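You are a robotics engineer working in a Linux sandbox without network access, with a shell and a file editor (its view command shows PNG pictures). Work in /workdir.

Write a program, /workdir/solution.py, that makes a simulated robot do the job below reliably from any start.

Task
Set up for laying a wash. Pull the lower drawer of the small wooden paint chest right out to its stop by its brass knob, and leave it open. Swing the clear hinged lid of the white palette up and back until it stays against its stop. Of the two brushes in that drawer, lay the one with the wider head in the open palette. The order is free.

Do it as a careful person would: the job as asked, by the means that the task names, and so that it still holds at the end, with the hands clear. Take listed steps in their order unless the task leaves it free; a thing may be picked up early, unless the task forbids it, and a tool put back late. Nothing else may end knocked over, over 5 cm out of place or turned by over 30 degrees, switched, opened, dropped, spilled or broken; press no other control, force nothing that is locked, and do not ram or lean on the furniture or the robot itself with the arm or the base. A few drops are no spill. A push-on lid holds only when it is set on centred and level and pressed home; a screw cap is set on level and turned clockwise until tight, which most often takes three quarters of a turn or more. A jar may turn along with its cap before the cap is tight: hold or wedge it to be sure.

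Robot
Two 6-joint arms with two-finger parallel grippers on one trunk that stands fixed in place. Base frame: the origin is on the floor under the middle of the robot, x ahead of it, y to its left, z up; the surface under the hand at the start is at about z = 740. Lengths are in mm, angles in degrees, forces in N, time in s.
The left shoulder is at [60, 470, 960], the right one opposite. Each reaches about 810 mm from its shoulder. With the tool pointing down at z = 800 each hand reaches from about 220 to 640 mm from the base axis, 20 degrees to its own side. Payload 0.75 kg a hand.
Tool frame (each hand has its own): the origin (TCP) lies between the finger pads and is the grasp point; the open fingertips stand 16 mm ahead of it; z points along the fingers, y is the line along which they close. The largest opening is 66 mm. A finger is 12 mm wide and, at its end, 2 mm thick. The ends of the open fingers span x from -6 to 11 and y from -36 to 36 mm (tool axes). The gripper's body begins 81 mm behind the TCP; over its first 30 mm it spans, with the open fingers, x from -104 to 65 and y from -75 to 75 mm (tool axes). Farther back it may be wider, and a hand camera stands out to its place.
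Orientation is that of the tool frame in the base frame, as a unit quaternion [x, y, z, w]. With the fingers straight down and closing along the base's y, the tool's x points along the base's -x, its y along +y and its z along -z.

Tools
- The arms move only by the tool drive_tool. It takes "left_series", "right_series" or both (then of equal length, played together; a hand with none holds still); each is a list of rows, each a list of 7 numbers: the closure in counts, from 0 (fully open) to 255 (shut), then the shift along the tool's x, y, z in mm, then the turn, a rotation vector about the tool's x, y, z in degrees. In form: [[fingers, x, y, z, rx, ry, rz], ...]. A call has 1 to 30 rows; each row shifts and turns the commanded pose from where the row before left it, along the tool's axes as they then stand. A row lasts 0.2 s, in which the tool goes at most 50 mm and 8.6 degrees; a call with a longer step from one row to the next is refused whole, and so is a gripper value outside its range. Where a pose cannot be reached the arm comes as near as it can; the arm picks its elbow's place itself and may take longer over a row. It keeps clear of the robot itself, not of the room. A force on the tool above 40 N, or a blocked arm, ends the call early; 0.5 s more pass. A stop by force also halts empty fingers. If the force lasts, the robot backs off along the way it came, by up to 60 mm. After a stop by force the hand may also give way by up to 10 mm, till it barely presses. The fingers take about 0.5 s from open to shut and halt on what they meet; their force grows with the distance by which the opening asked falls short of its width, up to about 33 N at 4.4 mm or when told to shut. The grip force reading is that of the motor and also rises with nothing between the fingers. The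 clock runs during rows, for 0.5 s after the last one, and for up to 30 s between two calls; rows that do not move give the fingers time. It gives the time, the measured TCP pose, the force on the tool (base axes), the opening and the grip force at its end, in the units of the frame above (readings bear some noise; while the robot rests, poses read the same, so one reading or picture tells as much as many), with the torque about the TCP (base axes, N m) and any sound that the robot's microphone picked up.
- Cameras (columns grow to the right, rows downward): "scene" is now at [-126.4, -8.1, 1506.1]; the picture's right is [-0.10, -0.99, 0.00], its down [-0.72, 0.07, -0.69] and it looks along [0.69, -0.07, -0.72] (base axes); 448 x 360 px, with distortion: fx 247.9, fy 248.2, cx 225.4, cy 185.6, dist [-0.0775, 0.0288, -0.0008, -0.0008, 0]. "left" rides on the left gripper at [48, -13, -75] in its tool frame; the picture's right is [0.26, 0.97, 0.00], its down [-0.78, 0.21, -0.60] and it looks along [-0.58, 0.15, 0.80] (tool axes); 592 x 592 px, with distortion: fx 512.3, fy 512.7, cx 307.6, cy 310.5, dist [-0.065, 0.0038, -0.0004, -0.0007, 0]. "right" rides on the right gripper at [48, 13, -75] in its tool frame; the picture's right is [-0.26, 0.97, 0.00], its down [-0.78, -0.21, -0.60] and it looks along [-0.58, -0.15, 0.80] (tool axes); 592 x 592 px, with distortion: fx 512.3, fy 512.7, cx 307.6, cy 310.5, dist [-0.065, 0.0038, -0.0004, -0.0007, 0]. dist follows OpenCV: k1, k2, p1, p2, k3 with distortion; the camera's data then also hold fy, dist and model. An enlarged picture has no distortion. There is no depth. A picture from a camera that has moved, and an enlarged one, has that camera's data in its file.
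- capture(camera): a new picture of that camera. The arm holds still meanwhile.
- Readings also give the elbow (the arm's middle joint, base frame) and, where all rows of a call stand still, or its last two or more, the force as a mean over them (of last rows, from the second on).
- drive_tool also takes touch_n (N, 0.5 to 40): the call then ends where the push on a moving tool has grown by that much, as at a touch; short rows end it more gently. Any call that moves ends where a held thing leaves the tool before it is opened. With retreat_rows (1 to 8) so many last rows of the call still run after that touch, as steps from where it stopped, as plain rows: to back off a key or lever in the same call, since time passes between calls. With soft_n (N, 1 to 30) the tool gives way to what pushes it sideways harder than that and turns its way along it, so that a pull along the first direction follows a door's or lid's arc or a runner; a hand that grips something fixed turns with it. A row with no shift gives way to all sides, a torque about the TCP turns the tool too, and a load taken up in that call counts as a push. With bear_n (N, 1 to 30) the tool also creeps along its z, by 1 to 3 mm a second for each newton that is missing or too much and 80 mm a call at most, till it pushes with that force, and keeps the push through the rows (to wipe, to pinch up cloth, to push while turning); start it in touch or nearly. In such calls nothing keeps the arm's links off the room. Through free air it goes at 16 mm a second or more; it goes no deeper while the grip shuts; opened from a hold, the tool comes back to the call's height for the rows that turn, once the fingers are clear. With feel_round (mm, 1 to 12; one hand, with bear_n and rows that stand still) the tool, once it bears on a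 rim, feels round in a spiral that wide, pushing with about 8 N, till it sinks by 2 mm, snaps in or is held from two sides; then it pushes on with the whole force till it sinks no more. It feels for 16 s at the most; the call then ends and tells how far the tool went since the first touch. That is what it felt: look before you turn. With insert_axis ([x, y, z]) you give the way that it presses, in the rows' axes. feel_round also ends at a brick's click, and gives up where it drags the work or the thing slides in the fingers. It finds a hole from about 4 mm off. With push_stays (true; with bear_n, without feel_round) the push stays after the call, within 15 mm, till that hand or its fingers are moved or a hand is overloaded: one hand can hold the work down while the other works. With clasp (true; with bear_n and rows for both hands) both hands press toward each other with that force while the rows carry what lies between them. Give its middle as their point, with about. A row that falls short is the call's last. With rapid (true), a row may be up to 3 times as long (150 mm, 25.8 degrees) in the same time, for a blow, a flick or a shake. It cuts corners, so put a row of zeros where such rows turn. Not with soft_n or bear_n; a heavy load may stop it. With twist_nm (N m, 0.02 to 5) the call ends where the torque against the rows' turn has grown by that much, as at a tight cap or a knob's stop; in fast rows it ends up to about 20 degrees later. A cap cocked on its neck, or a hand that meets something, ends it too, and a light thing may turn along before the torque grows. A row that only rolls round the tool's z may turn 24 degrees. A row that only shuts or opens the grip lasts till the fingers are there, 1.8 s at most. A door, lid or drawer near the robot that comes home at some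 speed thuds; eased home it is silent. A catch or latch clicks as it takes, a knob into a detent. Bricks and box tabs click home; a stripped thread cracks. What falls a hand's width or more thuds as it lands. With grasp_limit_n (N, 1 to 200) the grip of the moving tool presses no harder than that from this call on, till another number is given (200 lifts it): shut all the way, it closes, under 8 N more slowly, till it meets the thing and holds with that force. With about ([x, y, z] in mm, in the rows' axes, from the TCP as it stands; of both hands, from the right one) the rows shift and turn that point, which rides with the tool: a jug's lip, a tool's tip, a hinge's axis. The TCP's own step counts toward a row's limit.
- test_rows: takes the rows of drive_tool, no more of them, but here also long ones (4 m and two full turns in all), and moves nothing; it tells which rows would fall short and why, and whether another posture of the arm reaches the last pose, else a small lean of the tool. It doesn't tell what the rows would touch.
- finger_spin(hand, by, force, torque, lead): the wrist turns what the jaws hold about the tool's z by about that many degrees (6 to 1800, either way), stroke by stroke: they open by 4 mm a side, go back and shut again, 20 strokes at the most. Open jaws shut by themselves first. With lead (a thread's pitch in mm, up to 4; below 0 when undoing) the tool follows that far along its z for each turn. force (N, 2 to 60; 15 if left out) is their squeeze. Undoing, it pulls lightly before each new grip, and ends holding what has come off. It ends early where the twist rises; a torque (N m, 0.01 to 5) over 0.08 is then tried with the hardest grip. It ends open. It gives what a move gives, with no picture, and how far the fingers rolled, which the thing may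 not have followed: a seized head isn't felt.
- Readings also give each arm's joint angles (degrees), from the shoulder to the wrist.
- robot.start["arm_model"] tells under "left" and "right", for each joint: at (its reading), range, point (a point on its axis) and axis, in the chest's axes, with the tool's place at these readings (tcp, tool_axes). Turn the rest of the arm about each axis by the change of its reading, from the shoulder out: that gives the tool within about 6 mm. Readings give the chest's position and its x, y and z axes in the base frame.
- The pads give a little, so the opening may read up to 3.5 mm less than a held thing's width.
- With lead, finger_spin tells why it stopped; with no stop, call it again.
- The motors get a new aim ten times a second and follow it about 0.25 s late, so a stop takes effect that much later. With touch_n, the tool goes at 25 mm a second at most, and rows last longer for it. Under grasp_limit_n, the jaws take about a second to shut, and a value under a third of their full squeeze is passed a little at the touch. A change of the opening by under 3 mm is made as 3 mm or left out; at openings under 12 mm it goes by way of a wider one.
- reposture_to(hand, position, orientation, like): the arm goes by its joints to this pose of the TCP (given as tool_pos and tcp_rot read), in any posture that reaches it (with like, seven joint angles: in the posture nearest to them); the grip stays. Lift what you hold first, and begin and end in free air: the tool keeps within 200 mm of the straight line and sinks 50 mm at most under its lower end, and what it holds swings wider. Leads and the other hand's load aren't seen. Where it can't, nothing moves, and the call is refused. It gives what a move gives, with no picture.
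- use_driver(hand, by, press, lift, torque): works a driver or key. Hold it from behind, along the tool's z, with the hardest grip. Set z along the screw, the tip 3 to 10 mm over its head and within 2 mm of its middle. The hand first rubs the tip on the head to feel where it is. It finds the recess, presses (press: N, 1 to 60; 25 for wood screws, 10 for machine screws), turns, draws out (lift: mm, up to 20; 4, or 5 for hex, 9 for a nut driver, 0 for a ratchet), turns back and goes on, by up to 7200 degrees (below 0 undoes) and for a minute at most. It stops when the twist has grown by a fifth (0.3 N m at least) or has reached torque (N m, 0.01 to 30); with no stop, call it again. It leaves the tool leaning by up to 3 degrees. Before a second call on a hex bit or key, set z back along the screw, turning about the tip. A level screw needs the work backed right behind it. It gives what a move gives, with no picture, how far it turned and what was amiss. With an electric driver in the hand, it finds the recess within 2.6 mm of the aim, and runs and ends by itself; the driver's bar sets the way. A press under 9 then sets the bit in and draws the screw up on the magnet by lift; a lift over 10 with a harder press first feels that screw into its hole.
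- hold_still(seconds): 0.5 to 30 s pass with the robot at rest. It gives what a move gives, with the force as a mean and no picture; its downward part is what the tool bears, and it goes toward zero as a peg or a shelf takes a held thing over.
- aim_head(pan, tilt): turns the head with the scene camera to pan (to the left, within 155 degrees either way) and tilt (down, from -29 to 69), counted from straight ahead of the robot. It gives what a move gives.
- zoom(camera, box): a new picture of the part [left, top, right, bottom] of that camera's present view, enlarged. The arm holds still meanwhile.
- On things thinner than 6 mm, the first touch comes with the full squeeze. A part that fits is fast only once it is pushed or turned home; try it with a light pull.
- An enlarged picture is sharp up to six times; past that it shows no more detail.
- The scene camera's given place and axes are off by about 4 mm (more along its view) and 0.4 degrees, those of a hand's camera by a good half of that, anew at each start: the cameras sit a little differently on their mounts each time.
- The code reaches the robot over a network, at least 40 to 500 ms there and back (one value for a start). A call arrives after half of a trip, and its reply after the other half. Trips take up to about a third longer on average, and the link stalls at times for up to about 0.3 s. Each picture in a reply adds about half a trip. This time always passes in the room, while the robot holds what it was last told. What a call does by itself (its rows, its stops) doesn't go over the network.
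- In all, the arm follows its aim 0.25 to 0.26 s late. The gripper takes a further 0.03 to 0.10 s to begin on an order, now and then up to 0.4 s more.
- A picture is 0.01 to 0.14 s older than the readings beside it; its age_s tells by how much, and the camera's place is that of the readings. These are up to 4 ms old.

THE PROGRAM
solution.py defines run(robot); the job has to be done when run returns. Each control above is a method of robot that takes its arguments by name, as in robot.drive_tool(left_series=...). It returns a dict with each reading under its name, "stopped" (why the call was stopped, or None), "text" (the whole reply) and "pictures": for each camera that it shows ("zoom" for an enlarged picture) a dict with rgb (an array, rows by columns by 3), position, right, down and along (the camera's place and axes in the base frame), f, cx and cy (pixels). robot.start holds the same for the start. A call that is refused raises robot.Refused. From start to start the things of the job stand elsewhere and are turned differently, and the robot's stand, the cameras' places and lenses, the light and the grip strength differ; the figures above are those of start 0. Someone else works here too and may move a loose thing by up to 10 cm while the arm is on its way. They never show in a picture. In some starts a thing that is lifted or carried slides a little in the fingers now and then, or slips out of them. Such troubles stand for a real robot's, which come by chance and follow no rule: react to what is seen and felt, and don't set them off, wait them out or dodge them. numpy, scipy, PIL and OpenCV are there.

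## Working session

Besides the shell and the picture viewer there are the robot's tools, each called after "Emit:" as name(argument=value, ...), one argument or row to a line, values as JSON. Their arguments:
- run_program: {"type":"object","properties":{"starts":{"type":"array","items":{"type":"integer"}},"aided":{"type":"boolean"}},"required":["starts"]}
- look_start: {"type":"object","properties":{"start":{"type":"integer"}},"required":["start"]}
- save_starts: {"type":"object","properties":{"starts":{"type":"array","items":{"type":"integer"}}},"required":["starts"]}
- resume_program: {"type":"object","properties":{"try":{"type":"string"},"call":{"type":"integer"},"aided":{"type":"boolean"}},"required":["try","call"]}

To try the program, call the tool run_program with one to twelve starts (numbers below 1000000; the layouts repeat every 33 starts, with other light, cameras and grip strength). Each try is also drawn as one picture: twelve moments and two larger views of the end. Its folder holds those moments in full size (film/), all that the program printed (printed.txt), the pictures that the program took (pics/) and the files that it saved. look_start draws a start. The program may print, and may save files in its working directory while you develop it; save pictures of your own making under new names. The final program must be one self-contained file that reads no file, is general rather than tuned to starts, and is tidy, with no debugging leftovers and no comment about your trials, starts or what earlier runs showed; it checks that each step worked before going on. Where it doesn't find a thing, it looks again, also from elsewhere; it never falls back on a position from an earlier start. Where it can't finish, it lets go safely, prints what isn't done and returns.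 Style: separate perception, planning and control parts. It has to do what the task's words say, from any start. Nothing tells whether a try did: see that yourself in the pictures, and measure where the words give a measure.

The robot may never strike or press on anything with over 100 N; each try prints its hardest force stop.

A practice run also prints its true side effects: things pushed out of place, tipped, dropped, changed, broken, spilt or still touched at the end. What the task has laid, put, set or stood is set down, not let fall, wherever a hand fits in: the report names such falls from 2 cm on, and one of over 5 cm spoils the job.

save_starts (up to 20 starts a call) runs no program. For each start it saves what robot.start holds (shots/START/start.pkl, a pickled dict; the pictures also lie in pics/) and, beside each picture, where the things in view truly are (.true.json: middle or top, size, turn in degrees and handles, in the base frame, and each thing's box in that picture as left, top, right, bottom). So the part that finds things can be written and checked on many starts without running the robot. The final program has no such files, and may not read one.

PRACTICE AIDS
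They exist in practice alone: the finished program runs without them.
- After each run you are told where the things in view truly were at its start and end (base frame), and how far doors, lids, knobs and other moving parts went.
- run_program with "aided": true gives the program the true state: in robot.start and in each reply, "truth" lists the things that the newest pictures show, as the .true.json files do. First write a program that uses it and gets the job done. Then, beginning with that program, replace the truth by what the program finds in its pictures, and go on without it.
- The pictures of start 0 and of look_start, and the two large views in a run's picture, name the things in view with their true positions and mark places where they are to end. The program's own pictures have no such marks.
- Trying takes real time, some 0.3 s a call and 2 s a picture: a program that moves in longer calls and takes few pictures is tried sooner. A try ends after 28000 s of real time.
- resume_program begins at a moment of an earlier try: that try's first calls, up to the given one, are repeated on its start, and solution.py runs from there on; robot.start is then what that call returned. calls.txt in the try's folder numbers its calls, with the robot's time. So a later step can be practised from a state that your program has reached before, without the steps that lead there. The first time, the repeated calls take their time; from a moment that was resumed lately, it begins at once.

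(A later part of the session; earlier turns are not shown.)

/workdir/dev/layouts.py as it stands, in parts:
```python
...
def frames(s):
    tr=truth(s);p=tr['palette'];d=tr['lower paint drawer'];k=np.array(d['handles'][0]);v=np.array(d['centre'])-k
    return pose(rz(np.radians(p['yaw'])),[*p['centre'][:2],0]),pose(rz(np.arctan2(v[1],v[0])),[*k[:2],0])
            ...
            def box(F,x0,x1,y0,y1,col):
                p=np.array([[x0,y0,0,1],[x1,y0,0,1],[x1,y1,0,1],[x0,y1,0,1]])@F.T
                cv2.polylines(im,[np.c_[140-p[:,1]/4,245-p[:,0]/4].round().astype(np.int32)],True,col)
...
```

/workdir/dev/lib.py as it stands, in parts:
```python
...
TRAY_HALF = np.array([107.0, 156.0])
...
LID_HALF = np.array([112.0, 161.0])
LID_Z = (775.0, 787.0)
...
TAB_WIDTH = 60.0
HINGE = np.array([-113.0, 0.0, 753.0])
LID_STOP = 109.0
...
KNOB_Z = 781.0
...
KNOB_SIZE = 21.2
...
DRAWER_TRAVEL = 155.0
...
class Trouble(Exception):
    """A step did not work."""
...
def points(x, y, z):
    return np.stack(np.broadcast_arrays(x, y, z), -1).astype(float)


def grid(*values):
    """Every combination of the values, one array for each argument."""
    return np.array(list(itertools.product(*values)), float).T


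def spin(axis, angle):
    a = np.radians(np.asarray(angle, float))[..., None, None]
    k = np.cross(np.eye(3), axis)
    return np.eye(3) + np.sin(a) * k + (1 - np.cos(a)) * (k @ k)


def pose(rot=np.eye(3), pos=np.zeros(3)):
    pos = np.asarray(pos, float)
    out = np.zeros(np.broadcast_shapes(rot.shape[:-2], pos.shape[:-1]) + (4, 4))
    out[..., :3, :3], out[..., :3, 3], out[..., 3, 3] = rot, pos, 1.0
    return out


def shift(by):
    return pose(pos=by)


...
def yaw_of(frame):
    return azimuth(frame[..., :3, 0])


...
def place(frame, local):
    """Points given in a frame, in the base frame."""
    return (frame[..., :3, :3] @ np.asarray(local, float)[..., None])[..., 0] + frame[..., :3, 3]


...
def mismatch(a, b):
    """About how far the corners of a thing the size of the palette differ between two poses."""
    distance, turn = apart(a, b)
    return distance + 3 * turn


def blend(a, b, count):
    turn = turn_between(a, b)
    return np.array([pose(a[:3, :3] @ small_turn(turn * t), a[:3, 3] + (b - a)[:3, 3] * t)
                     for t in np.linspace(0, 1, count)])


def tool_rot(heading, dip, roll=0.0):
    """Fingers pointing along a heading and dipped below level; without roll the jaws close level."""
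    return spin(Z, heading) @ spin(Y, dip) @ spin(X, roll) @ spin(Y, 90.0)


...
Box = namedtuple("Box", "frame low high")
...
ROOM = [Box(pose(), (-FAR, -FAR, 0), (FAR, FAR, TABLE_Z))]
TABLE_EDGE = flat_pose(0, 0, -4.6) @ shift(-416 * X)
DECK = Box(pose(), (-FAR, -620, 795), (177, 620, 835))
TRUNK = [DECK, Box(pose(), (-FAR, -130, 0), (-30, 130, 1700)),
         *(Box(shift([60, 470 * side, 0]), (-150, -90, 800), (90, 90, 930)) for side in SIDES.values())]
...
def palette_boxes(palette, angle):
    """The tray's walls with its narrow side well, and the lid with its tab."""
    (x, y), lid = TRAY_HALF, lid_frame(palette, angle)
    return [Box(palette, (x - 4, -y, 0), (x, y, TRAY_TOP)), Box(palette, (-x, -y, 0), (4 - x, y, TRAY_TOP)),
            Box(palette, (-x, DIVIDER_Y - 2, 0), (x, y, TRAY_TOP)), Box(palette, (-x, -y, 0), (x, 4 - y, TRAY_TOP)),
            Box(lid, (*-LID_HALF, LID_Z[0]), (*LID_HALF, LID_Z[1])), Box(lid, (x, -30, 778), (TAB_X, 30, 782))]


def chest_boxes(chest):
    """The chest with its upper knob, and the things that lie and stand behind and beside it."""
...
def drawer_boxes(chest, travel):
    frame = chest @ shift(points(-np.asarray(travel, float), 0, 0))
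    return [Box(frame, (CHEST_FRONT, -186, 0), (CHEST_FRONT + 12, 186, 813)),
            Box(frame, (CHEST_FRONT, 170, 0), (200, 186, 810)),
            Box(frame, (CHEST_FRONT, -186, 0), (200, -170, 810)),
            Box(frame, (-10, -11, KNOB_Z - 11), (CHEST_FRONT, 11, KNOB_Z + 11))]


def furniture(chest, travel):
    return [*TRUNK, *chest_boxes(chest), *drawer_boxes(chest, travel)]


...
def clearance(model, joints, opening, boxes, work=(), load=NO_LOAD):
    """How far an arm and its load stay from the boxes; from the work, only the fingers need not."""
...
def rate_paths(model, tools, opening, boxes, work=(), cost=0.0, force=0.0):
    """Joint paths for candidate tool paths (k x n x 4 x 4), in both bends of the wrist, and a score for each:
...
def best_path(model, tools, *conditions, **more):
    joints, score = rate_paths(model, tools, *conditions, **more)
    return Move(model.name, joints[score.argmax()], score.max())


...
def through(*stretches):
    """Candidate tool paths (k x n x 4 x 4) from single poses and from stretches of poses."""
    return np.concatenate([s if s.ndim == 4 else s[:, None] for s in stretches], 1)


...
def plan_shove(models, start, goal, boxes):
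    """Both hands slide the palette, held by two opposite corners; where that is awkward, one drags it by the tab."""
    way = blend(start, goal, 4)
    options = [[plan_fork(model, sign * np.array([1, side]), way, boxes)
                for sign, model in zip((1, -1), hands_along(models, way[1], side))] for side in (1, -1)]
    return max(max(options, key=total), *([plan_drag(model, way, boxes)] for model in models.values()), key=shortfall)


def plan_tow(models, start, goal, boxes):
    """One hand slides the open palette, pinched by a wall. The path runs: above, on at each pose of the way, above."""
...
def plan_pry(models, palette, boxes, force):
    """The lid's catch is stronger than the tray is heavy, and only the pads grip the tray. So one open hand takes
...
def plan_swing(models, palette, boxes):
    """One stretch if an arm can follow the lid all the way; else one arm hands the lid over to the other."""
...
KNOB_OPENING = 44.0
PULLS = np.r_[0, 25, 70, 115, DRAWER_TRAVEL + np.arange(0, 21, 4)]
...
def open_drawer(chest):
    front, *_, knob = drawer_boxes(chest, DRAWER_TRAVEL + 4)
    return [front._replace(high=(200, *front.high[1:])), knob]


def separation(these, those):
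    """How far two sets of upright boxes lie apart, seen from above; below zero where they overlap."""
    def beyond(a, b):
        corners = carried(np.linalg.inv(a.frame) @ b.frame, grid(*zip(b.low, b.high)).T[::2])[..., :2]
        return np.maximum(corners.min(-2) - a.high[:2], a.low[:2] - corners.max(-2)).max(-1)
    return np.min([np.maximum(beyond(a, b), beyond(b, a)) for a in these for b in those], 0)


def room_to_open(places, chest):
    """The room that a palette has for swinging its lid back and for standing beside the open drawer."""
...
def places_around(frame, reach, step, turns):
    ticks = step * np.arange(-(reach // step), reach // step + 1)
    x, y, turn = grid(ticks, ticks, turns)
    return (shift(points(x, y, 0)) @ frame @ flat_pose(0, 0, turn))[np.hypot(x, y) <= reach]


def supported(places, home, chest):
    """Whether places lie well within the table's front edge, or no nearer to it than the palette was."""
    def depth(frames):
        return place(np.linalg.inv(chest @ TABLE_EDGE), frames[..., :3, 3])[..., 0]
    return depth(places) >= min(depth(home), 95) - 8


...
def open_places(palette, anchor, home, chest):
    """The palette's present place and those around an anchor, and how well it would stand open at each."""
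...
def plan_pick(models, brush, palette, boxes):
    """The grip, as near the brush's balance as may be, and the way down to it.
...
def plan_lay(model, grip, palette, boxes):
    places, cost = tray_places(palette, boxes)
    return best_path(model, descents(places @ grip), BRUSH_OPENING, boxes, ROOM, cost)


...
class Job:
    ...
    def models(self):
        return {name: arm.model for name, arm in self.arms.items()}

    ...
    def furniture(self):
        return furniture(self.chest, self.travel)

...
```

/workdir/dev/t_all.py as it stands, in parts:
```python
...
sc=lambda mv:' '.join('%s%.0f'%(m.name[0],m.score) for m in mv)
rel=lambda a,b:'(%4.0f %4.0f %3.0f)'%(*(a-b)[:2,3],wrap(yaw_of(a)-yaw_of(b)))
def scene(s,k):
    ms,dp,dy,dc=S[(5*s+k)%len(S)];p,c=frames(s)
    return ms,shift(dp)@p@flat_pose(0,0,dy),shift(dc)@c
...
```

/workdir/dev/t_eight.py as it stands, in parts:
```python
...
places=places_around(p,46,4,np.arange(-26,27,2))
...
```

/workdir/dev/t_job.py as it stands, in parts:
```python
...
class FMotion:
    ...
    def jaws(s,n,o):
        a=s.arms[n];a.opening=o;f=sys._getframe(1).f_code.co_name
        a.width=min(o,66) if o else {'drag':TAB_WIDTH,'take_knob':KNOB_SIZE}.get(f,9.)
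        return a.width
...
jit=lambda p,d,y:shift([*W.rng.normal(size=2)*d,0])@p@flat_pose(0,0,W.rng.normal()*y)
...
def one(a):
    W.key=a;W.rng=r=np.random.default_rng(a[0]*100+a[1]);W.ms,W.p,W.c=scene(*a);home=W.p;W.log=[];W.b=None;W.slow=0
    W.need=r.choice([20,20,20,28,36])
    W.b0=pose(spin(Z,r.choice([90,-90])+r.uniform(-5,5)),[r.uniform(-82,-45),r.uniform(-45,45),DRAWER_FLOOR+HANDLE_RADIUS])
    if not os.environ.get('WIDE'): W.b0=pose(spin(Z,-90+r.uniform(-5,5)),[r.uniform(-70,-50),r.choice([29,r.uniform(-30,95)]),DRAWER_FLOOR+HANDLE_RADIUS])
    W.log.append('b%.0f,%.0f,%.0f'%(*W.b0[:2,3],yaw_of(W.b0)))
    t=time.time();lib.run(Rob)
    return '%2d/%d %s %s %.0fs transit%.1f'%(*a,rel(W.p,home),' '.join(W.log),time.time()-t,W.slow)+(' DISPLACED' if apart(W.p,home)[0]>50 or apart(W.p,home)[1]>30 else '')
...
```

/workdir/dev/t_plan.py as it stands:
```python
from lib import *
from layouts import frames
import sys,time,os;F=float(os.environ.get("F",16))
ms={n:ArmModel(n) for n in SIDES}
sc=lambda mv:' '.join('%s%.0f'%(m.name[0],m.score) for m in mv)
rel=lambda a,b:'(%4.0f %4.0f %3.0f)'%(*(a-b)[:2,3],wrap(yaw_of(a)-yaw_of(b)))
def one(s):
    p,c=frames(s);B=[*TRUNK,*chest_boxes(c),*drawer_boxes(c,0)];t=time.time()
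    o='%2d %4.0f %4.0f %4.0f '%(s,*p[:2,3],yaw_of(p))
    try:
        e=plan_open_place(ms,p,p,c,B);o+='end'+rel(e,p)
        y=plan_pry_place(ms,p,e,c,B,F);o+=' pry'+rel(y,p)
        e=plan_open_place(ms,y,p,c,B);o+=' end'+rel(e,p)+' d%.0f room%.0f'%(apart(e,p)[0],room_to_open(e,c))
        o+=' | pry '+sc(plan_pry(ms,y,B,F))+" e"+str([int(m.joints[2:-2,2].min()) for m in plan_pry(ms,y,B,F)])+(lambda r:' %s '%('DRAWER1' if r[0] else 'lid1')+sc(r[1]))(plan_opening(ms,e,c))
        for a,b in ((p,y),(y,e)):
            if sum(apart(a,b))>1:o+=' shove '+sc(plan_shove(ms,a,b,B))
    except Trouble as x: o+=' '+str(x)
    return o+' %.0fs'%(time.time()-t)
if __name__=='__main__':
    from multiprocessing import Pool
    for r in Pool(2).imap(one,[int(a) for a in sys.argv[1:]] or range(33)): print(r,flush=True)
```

View /workdir/runs/086_start204/film.png

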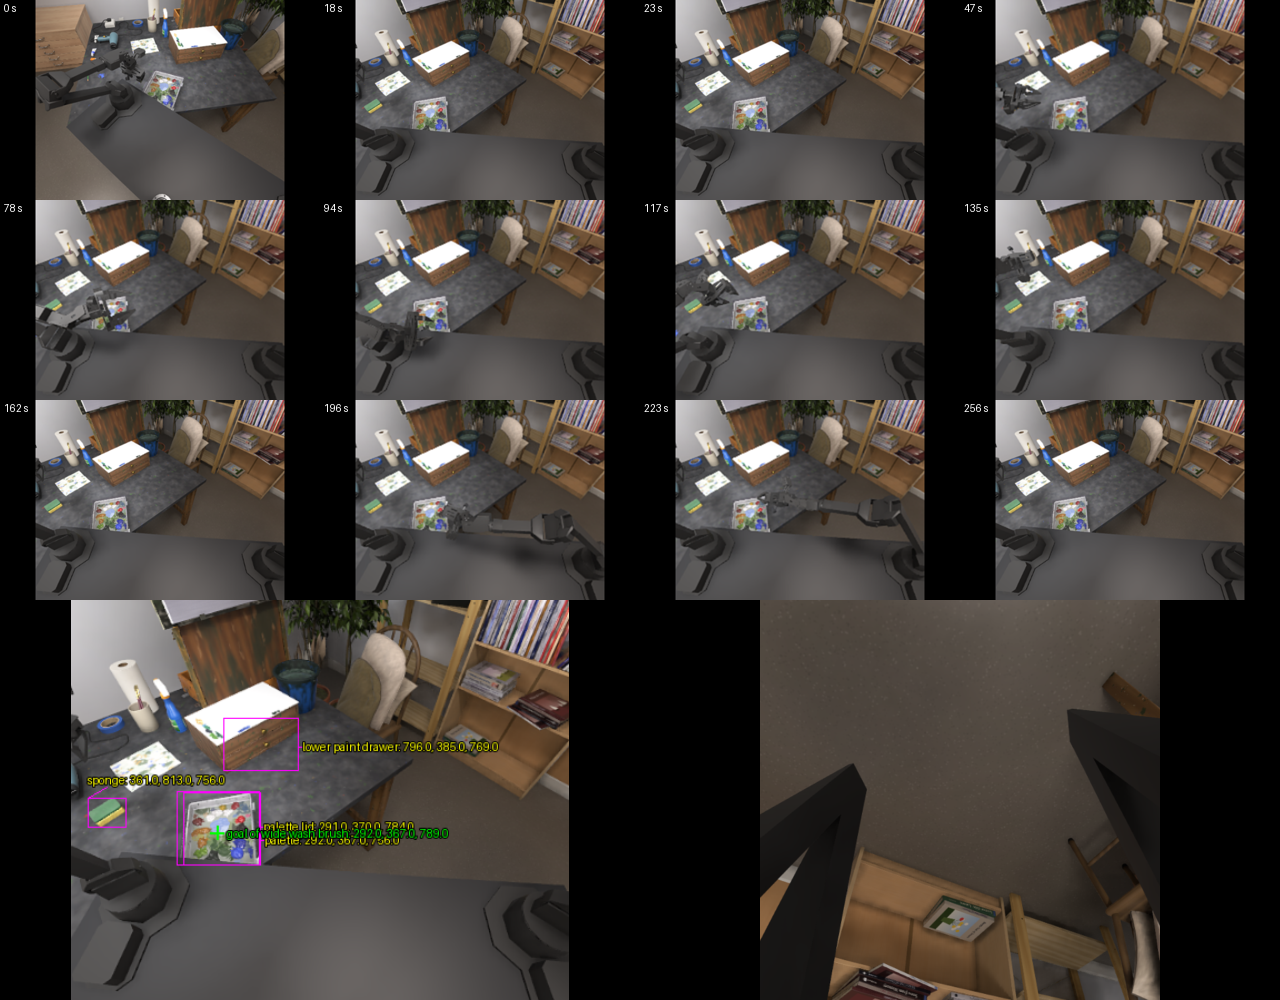

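```bash
cd /workdir; cat dev/t_six.py dev/t_six2.py; cd dev; python3 -c "
from t_all import *
for s in (6,8):
    p,c=frames(s);print(p[:2,3],yaw_of(p),c[:2,3],yaw_of(c))"
```

```text
from t_plan import *
from dbg import fmt
for s in ():
    p,c=frames(s);print(s,sc(plan_shove(ms,p,p,furniture(c,0))),end=' | ')
import lib
d0=lib.plan_drag;goal=[]
def d1(m,a,b,*r): goal.append(b);return d0(m,a,b,*r)
lib.plan_drag=d1
p,c=frames(6);B=furniture(c,0);t=time.time()
m=plan_fetch(ms,p,c,B);g=goal[-1];print('\nfetch',fmt(m),fmt(g),len(goal),time.time()-t);print(m.joints.round())
e=plan_open_place(ms,g,p,c,B);y=plan_pry_place(ms,g,e,c,B,20);print(fmt(e),fmt(y),sc(plan_pry(ms,y,B,20)))
e=plan_open_place(ms,y,p,c,B);print(fmt(e),fmt(plan_opening(ms,e,c)))
m=plan_return(ms,e,p,c,B);r=goal[-1];print('ret',fmt(m),fmt(r),room_to_stand(r,c),room_to_stand(blend(e,r,6),c))
print(fmt(plan_pull(ms,c,0,[*TRUNK,*palette_boxes(r,109)])))
T=[*furniture(c,155),*palette_boxes(r,109)];g,m=plan_pick(ms,c@pose(spin(Z,-90),[-61,30,762]),r,T);print(fmt(m),fmt(plan_lay(ms[m.name],g,r,T)))
from t_all import *
np.set_printoptions(suppress=True,precision=0,linewidth=200)
for k in range(4):
    ms,h,c=scene(6,k);print('home',h[:2,3],yaw_of(h),'chest',c[:2,3],yaw_of(c))
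    print(' pull free',sc([plan_pull(ms,c,0,TRUNK)]),'pull, lid open at home',sc([plan_pull(ms,c,0,[*TRUNK,*palette_boxes(shift([15,-20,0])@h,LID_STOP)])]))
    B=furniture(c,0)
    for g in (flat_pose(400,180,107),flat_pose(420,150,114),flat_pose(380,250,107),flat_pose(440,140,119)):
        print(' ',g[:2,3],'shove',sc(plan_shove(ms,h,g,B)),'pry',sc(plan_pry(ms,g,B,20)),'swing',sc(plan_swing(ms,g,B)),'tow',sc([plan_tow(ms,g,shift([15,-20,0])@h,B)]))
[291. 366.] 107.0 [726. 303.] 49.513988458001265
[465. -11.] -174.0 [ 627. -200.] 4.807953963030471
```

```bash
cd /workdir; grep -n -A14 "^def plan_pull" bak/ctx7_layout6/2_planning.py; grep -n -A14 "^def room_to_stand" bak/ctx7_layout6/2_planning.py; cd dev; python3 t_six2.py
```

```text
332:def plan_pull(models, chest, travel, boxes):
333-    """The path runs: off the knob, on it through the pulls that are still to be made, and up."""
334-    heading, dip, lean = grid((0, -10, 10, -20, 20), (28, 36, 44, 52), (0, -20, 20, -35, 35))
335-    travels = np.maximum(PULLS, travel)
336-    on = pose((spin(X, lean) @ tool_rot(heading, dip))[:, None], points(-travels - 3, 0, KNOB_Z))
337-    tools = chest @ through(on[:, 0] @ shift(-60 * Z), on, shift([-15, 0, 50]) @ on[:, -1])
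338-    work = [*ROOM, *chest_boxes(chest), *drawer_boxes(chest, np.r_[travel, travels, DRAWER_TRAVEL])]
339-    cost = abs(heading) * 0.4 + (dip - 28) * 0.25 + abs(lean) * 0.2 - 8
340-    return max((best_path(model, tools, KNOB_OPENING, boxes, work, cost) for model in models.values()), key=score_of)
341-
342-
343-def plan_opening(models, palette, chest):
344-    """Whether the drawer had better be pulled before the lid is swung, and the moves for both."""
345-    options = []
346-    for travel, angle in ((0, LID_STOP), (DRAWER_TRAVEL, 0)):
380:def room_to_stand(places, chest):
381-    """The room that an open palette has beside the robot, the chest and the open drawer."""
382-    def behind(box):
383-        lean, height = np.radians(LID_STOP - 90), min(box.high[2] - HINGE[2], 2 * LID_HALF[0])
384-        reach = (LID_Z[1] - HINGE[2]) / np.cos(lean) + height * np.tan(lean)
385-        return separation([Box(places, (HINGE[0] - reach, -LID_HALF[1], 0), (HINGE[0], LID_HALF[1], 0))], [box])
386-
387-    drawer, trays = open_drawer(chest), Box(places, (*-TRAY_HALF, 0), (*TRAY_HALF, 0))
388-    beside_drawer = np.min([separation([trays], drawer), *map(behind, drawer)], 0)
389-    return np.min([*map(behind, [DECK, *chest_boxes(chest)]), beside_drawer + 5], 0)
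390-
391-
392-def room_to_open(places, chest):
393-    """The same, with the room that the lid has for swinging up."""
394-    swinging = separation(palette_boxes(places, 0)[-2:], [DECK, *chest_boxes(chest)])
home [291. 364.] 107.09419004008507 chest [727. 305.] 49.513988458001265
 pull free l-inf pull, lid open at home l-inf
  [400. 180.] shove l-18 pry l-inf r-inf swing l18 tow l24
  [420. 150.] shove l-21 pry l-inf r-inf swing l31 r40 tow l24
  [380. 250.] shove l-18 pry l18 r19 swing l29 tow l24
  [440. 140.] shove l-22 pry l-inf r-inf swing l30 r41 tow l24
home [297. 367.] 106.73721661237838 chest [727. 304.] 49.513988458001265
 pull free l-inf pull, lid open at home l-inf
  [400. 180.] shove l-12 pry l-inf r-inf swing l19 tow l24
  [420. 150.] shove l-15 pry l-inf r-inf swing l31 r40 tow l24
  [380. 250.] shove l-11 pry l18 r19 swing l29 tow l24
  [440. 140.] shove l-16 pry l-inf r-inf swing l29 r41 tow l24
home [292. 371.] 106.614420195125 chest [726. 305.] 49.513988458001265
 pull free l-inf pull, lid open at home l-inf
  [400. 180.] shove l-17 pry l-inf r-inf swing l17 tow l24
  [420. 150.] shove l-20 pry l-inf r-inf swing l31 r40 tow l24
  [380. 250.] shove l-16 pry l18 r19 swing l29 tow l24
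  [440. 140.] shove l-21 pry l-inf r-inf swing l29 r41 tow l24
home [286. 363.] 106.89718735236607 chest [717. 301.] 49.513988458001265
 pull free l-inf pull, lid open at home l-inf
  [400. 180.] shove l-inf r-inf pry l-inf r-inf swing l19 tow l24
  [420. 150.] shove l-inf r-inf pry l-inf r-inf swing l31 r40 tow l24
  [380. 250.] shove l-inf r-inf pry l-inf r-inf swing l29 tow l24
  [440. 140.] shove l-inf r-inf pry l-inf r-inf swing l30 r41 tow l24
```

```bash
cd /workdir/dev; cat > t_s6.py <<'E'
from t_all import *
import lib
np.set_printoptions(suppress=True,precision=0,linewidth=200)
def pull2(models, chest, travel, boxes, verbose=False):
    heading, dip, lean = grid((0, -10, 10), (28, 36, 44, 52, 60), (0, -20, 20, -35, 35, -50, 50))
    travels = np.maximum(PULLS, travel)
    on = pose((spin(X, lean) @ tool_rot(heading, dip))[:, None], points(-travels - 3, 0, KNOB_Z))
    tools = chest @ through(on[:, 0] @ shift(-60 * Z), on, shift([-15, 0, 50]) @ on[:, -1])
    work = [*ROOM, *chest_boxes(chest), *drawer_boxes(chest, np.r_[travel, travels, DRAWER_TRAVEL])]
    cost = abs(heading) * 0.4 + (dip - 28) * 0.25 + abs(lean) * 0.2 - 8
    if verbose:
        j,s=rate_paths(models['left'],tools,KNOB_OPENING,boxes,work,cost)
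        for i in np.argsort(-s)[:5]:
            n=i%len(dip);print('   ',heading[n],dip[n],lean[n],'%.1f'%s[i],j[i,1],j[i,-2],clearance(models['left'],j[i],KNOB_OPENING,boxes,work).min())
    return max((best_path(model, tools, KNOB_OPENING, boxes, work, cost) for model in models.values()), key=score_of)
def stand(places, chest):
    def behind(box):
        lean, height = np.radians(LID_STOP - 90), min(box.high[2] - HINGE[2], 2 * LID_HALF[0])
        reach = (LID_Z[1] - HINGE[2]) / np.cos(lean) + height * np.tan(lean)
        return separation([Box(places, (HINGE[0] - reach, -LID_HALF[1], 0), (HINGE[0], LID_HALF[1], 0))], [box])
    drawer, trays = open_drawer(chest), Box(places, (*-TRAY_HALF, 0), (*TRAY_HALF, 0))
    beside_drawer = np.min([separation([trays], drawer), *map(behind, drawer)], 0)
    return np.min([*map(behind, [DECK, *chest_boxes(chest)]), beside_drawer + 5], 0)
if __name__=='__main__':
  for k in range(2):
    ms,h,c=scene(6,k);print('home',h[:2,3],yaw_of(h),'chest',c[:2,3],yaw_of(c))
    pull2(ms,c,0,TRUNK,True)
    P=places_around(h,36,4,np.arange(-20,21,2));r=stand(P,c);i=r.argmax();e=P[i];print(' stand',rel(e,h),r[i])
    T=[*furniture(c,155),*palette_boxes(e,109)]
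    for b in ((-61,30,-90),(-70,-30,-90),(-50,90,-90)):
        try:
            g,m=plan_pick(ms,c@pose(spin(Z,b[2]),[*b[:2],762]),e,T);print(' pick',b,sc([m]),m.joints[-1],sc([plan_lay(ms[m.name],g,e,T)]))
        except Trouble as x: print(' pick',b,x)
    W=places_around(h,220,20,np.arange(-40,61,10));r=room_to_open(W,c);ok=(r>8)&supported(W,h,c);W=W[ok];r=r[ok]
    o=np.argsort(mismatch(W,h))[:30]
    for i in o:
        g=W[i];B=furniture(c,0);B1=furniture(c,155)
        print('  ',g[:2,3],'%.0f'%yaw_of(g),'room %.0f'%r[i],'| shove',sc(plan_shove(ms,h,g,B)),'| pry',sc(plan_pry(ms,g,B,20)),'| pull',sc([pull2(ms,c,0,[*TRUNK,*palette_boxes(g,0)])]),'| swing',sc(plan_swing(ms,g,B1)),'| tow',sc([plan_tow(ms,g,e,B1)]),'%.0f'%stand(blend(g,e,9),c).min())
E
python3 t_s6.py
```

```text
home [291. 364.] 107.09419004008507 chest [727. 305.] 49.513988458001265
    0.0 44.0 -50.0 -3.7 [ 24.  62.  65.  78. -31.  -4.] [ 43.  57.  75.  86. -46.   3.] 4.242587423108951
    0.0 28.0 0.0 -inf [30. nan nan nan nan nan] [46. nan nan nan nan nan] nan
    0.0 28.0 20.0 -inf [31. nan nan nan nan nan] [46. nan nan nan nan nan] nan
    0.0 28.0 -20.0 -inf [ 29.  82.  23. -71.  63. 116.] [ 46.  74.  38. -70.  75. 130.] 16.46672549452819
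    0.0 28.0 35.0 -inf [31. nan nan nan nan nan] [46. nan nan nan nan nan] nan
 stand ( -28   20  20) 22.57180079431049
 pick (-61, 30, -90) no hand can get at the brush
 pick (-70, -30, -90) no hand can get at the brush
 pick (-50, 90, -90) no hand can get at the brush
   [331. 384.] 167 room 9 | shove r-inf l18 | pry r-inf l23 | pull l-4 | swing l-9 | tow l24 9
   [331. 404.] 167 room 9 | shove r-inf l19 | pry r-inf l21 | pull l-4 | swing l-inf | tow l24 13
   [351. 444.] 157 room 8 | shove l-inf r-inf | pry r-inf l-6 | pull l-4 | swing l16 | tow l24 11
   [331. 424.] 167 room 9 | shove r-inf l14 | pry r-inf l15 | pull l-4 | swing l-inf | tow l24 18
   [391. 184.] 127 room 13 | shove l-27 | pry l21 r24 | pull l-inf | swing l26 r41 | tow l23 -6
   [331. 444.] 167 room 9 | shove r-inf l4 | pry r-inf l4 | pull l-4 | swing l-inf | tow l24 17
   [411. 184.] 67 room 13 | shove l-17 | pry l22 r-inf | pull l-inf | swing l27 | tow l-inf -26
home [297. 367.] 106.73721661237838 chest [727. 304.] 49.513988458001265
    -10.0 36.0 -35.0 4.9 [ 25.  63.  63.  85. -41. -23.] [ 44.  60.  70.  94. -56. -18.] 12.326877010993712
    10.0 36.0 -50.0 4.0 [ 26.  65.  56. 101. -44. -14.] [ 44.  61.  63. 105. -58.  -5.] 15.131822341081147
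    -10.0 36.0 -35.0 2.1 [ 25.  63.  63. -95.  41. 157.] [ 44.  60.  70. -86.  56. 162.] 12.326877010993712
    0.0 44.0 -50.0 -3.8 [ 23.  60.  68.  80. -33.  -0.] [ 43.  56.  76.  89. -48.   4.] 4.24258742310883
    0.0 28.0 35.0 -inf [30. nan nan nan nan nan] [45. nan nan nan nan nan] nan
 stand (   0  -36   8) 21.1143520314763
 pick (-61, 30, -90) l3 [ 20.  58.  53.  -3.  41. -21.] l22
 pick (-70, -30, -90) l-3 [ 20.  62.  51.   5.  29. 153.] l-inf
 pick (-50, 90, -90) l7 [ 20.  53.  62. -14.  48. -14.] l23
   [337. 407.] 167 room 9 | shove r-inf l19 | pry r-inf l19 | pull l5 | swing l-inf | tow l24 -27
   [357. 447.] 157 room 11 | shove l-inf r-inf | pry r-inf l-12 | pull l5 | swing l10 | tow l24 -31
   [337. 427.] 167 room 13 | shove r-inf l10 | pry r-inf l11 | pull l5 | swing l-inf | tow l24 -28
   [377. 207.] 137 room 8 | shove l-inf r-inf | pry l21 r24 | pull l-inf | swing l12 | tow l24 5
   [337. 447.] 167 room 11 | shove r-inf l-3 | pry r-inf l-2 | pull l5 | swing l-inf | tow l24 -25
```

```bash
cd /workdir; cd dev; cat > t_mv.py <<'E'
from t_job import *
import t_job
J1=lib.Job
class JM(J1):
    def approach(s,moves):
        if not W.moved:
            W.moved=True;r=W.rng;c=W.c
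            while True:
                a=r.uniform(0,6.283);d=r.uniform(50,100);q=shift([d*np.cos(a),d*np.sin(a),0])@W.p
                if place(np.linalg.inv(c@TABLE_EDGE),q[:3,3])[0]>50 and separation(palette_boxes(q,0)[-2:],[*chest_boxes(c),*drawer_boxes(c,0)])>5: break
            W.log.append('MOVED%s->%.0f,%.0f,%.0f'%(rel(q,W.p),*q[:2,3],yaw_of(q)));W.p=q
            raise Trouble('moved')
        J1.approach(s,moves)
    def put_back(s):
        W.log.append('tow');places,bonus=open_places(s.palette,s.home,s.home,s.chest)
        g=places[(bonus-0.1*mismatch(places,s.palette)).argmax()];J1.put_back(s);W.p=jit(g,2,.6)
lib.Job=JM;lib.MOST_TROUBLES=3
fj=FMotion.jaws
def jaws(s,n,o):
    a=s.arms[n];a.opening=o;f=sys._getframe(1).f_code.co_name
    a.width=min(o,66) if o else {'drag':TAB_WIDTH,'take_knob':KNOB_SIZE,'put_back':4.}.get(f,9.)
    return a.width
FMotion.jaws=jaws
def two(a):
    W.moved=False
    return one(a).replace('TROUBLE[moved <unlatch shove clasp>]','').replace('TROUBLE[moved <unlatch pry clasp>]','')
if __name__=='__main__':
    from multiprocessing import Pool
    K=int(os.environ.get("K",2));K0=int(os.environ.get("K0",0))
    for r in Pool(2).imap(two,[(s,k) for k in range(K0,K0+K) for s in [int(a) for a in sys.argv[1:]] or [i for i in range(33) if i not in(6,8)]]): print(r,flush=True)
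E
(K=3 python3 t_mv.py > /tmp/mv.txt 2>&1 &) ; sleep 5; cat ../runs/086_start202/printed.txt; grep -n "" ../runs/086_start202/calls.txt | sed -n 95,200p | awk '{printf "%s %s %s; ", $1,$2,$4}'
```

```text
Trouble: stopped in row 12 (right hand): the force on the tool passed its limit at 51 N (the readings are from after the stop); the commanded pose is now the measured one
Trouble: stopped in row 10 (right hand): the held thing left the tool; the commanded pose is now the measured one
Done.
95:95 334.1 drive_tool; 96:96 334.3 zoom; 97:97 334.7 zoom; 98:98 335.0 capture; 99:99 335.9 zoom; 100:100 336.7 zoom; 101:101 337.0 zoom; 102:102 348.8 drive_tool; 103:103 354.1 drive_tool; 104:104 358.5 drive_tool; 105:105 363.6 drive_tool; 106:106 363.8 zoom; 107:107 368.7 drive_tool; 108:108 371.0 drive_tool; 109:109 373.4 drive_tool; 110:110 375.8 drive_tool; 111:111 375.9 zoom; 112:112 381.9 drive_tool; 113:113 382.8 drive_tool; 114:114 385.3 drive_tool; 115:115 389.6 drive_tool; 116:116 393.9 drive_tool; 117:117 399.1 drive_tool; 118:118 401.6 drive_tool; 119:119 405.9 drive_tool; 120:120 410.2 drive_tool; 121:121 412.5 drive_tool; 122:122 414.9 drive_tool; 123:123 419.1 drive_tool; 124:124 424.0 drive_tool; 125:125 427.9 drive_tool; 126:126 432.7 drive_tool; 127:127 432.9 zoom; 128:128 433.3 zoom; 129:129 433.6 capture; 130:130 434.5 zoom; 131:131 435.3 zoom; 132:132 435.6 zoom; 133:133 441.7 drive_tool; 134:134 446.4 drive_tool; 135:135 451.5 drive_tool; 136:136 457.6 drive_tool; 137:137 457.8 zoom; 138:138 463.7 drive_tool; 139:139 466.1 drive_tool; 140:140 466.3 zoom; 141:141 471.2 drive_tool; 142:142 472.1 drive_tool; 143:143 474.9 drive_tool; 144:144 480.8 drive_tool; 145:145 486.3 drive_tool; 146:146 491.5 drive_tool; 147:147 494.6 drive_tool; 148:148 494.8 zoom; 149:149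 497.6 drive_tool; 150:150 501.1 drive_tool; 151:151 506.6 drive_tool; 152:152 508.9 drive_tool; 153:153 511.3 drive_tool; 154:154 515.2 drive_tool; 155:155 519.2 drive_tool; 156:156 523.9 drive_tool; 157:157 527.9 drive_tool; 158:158 532.6 drive_tool; 159:159 532.8 zoom; 160:160 533.2 zoom; 161:161 533.5 capture; 162:162 534.4 zoom; 163:163 535.1 zoom; 164:164 535.4 zoom; 165:165 541.4 drive_tool; 166:166 546.6 drive_tool; 167:167 550.5 drive_tool; 168:168 555.2 drive_tool; 169:169 555.4 zoom; 170:170 559.7 drive_tool; 171:171 562.0 drive_tool; 172:172 564.4 drive_tool; 173:173 566.8 drive_tool; 174:174 567.0 zoom; 175:175 572.9 drive_tool; 176:176 573.8 drive_tool; 177:177 576.3 drive_tool; 178:178 580.0 drive_tool; 179:179 584.6 drive_tool; 180:180 587.1 drive_tool; 181:181 591.4 drive_tool; 182:182 595.8 drive_tool; 183:183 598.1 drive_tool; 184:184 600.4 drive_tool; 185:185 604.5 drive_tool; 186:186 609.5 drive_tool; 187:187 613.8 drive_tool; 188:188 618.9 drive_tool; 189:189 619.1 zoom; 190:190 619.5 zoom; 191:191 619.8 capture; 192:192 620.7 zoom; 193:193 621.4 zoom; 194:194 621.8 zoom; 195:195 623.9 zoom; 196:196 627.5 drive_tool; 197:197 631.8 drive_tool; 198:198 632.0 zoom; 199:199 636.7 drive_tool; 200:200 636.9 zoom; 
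```

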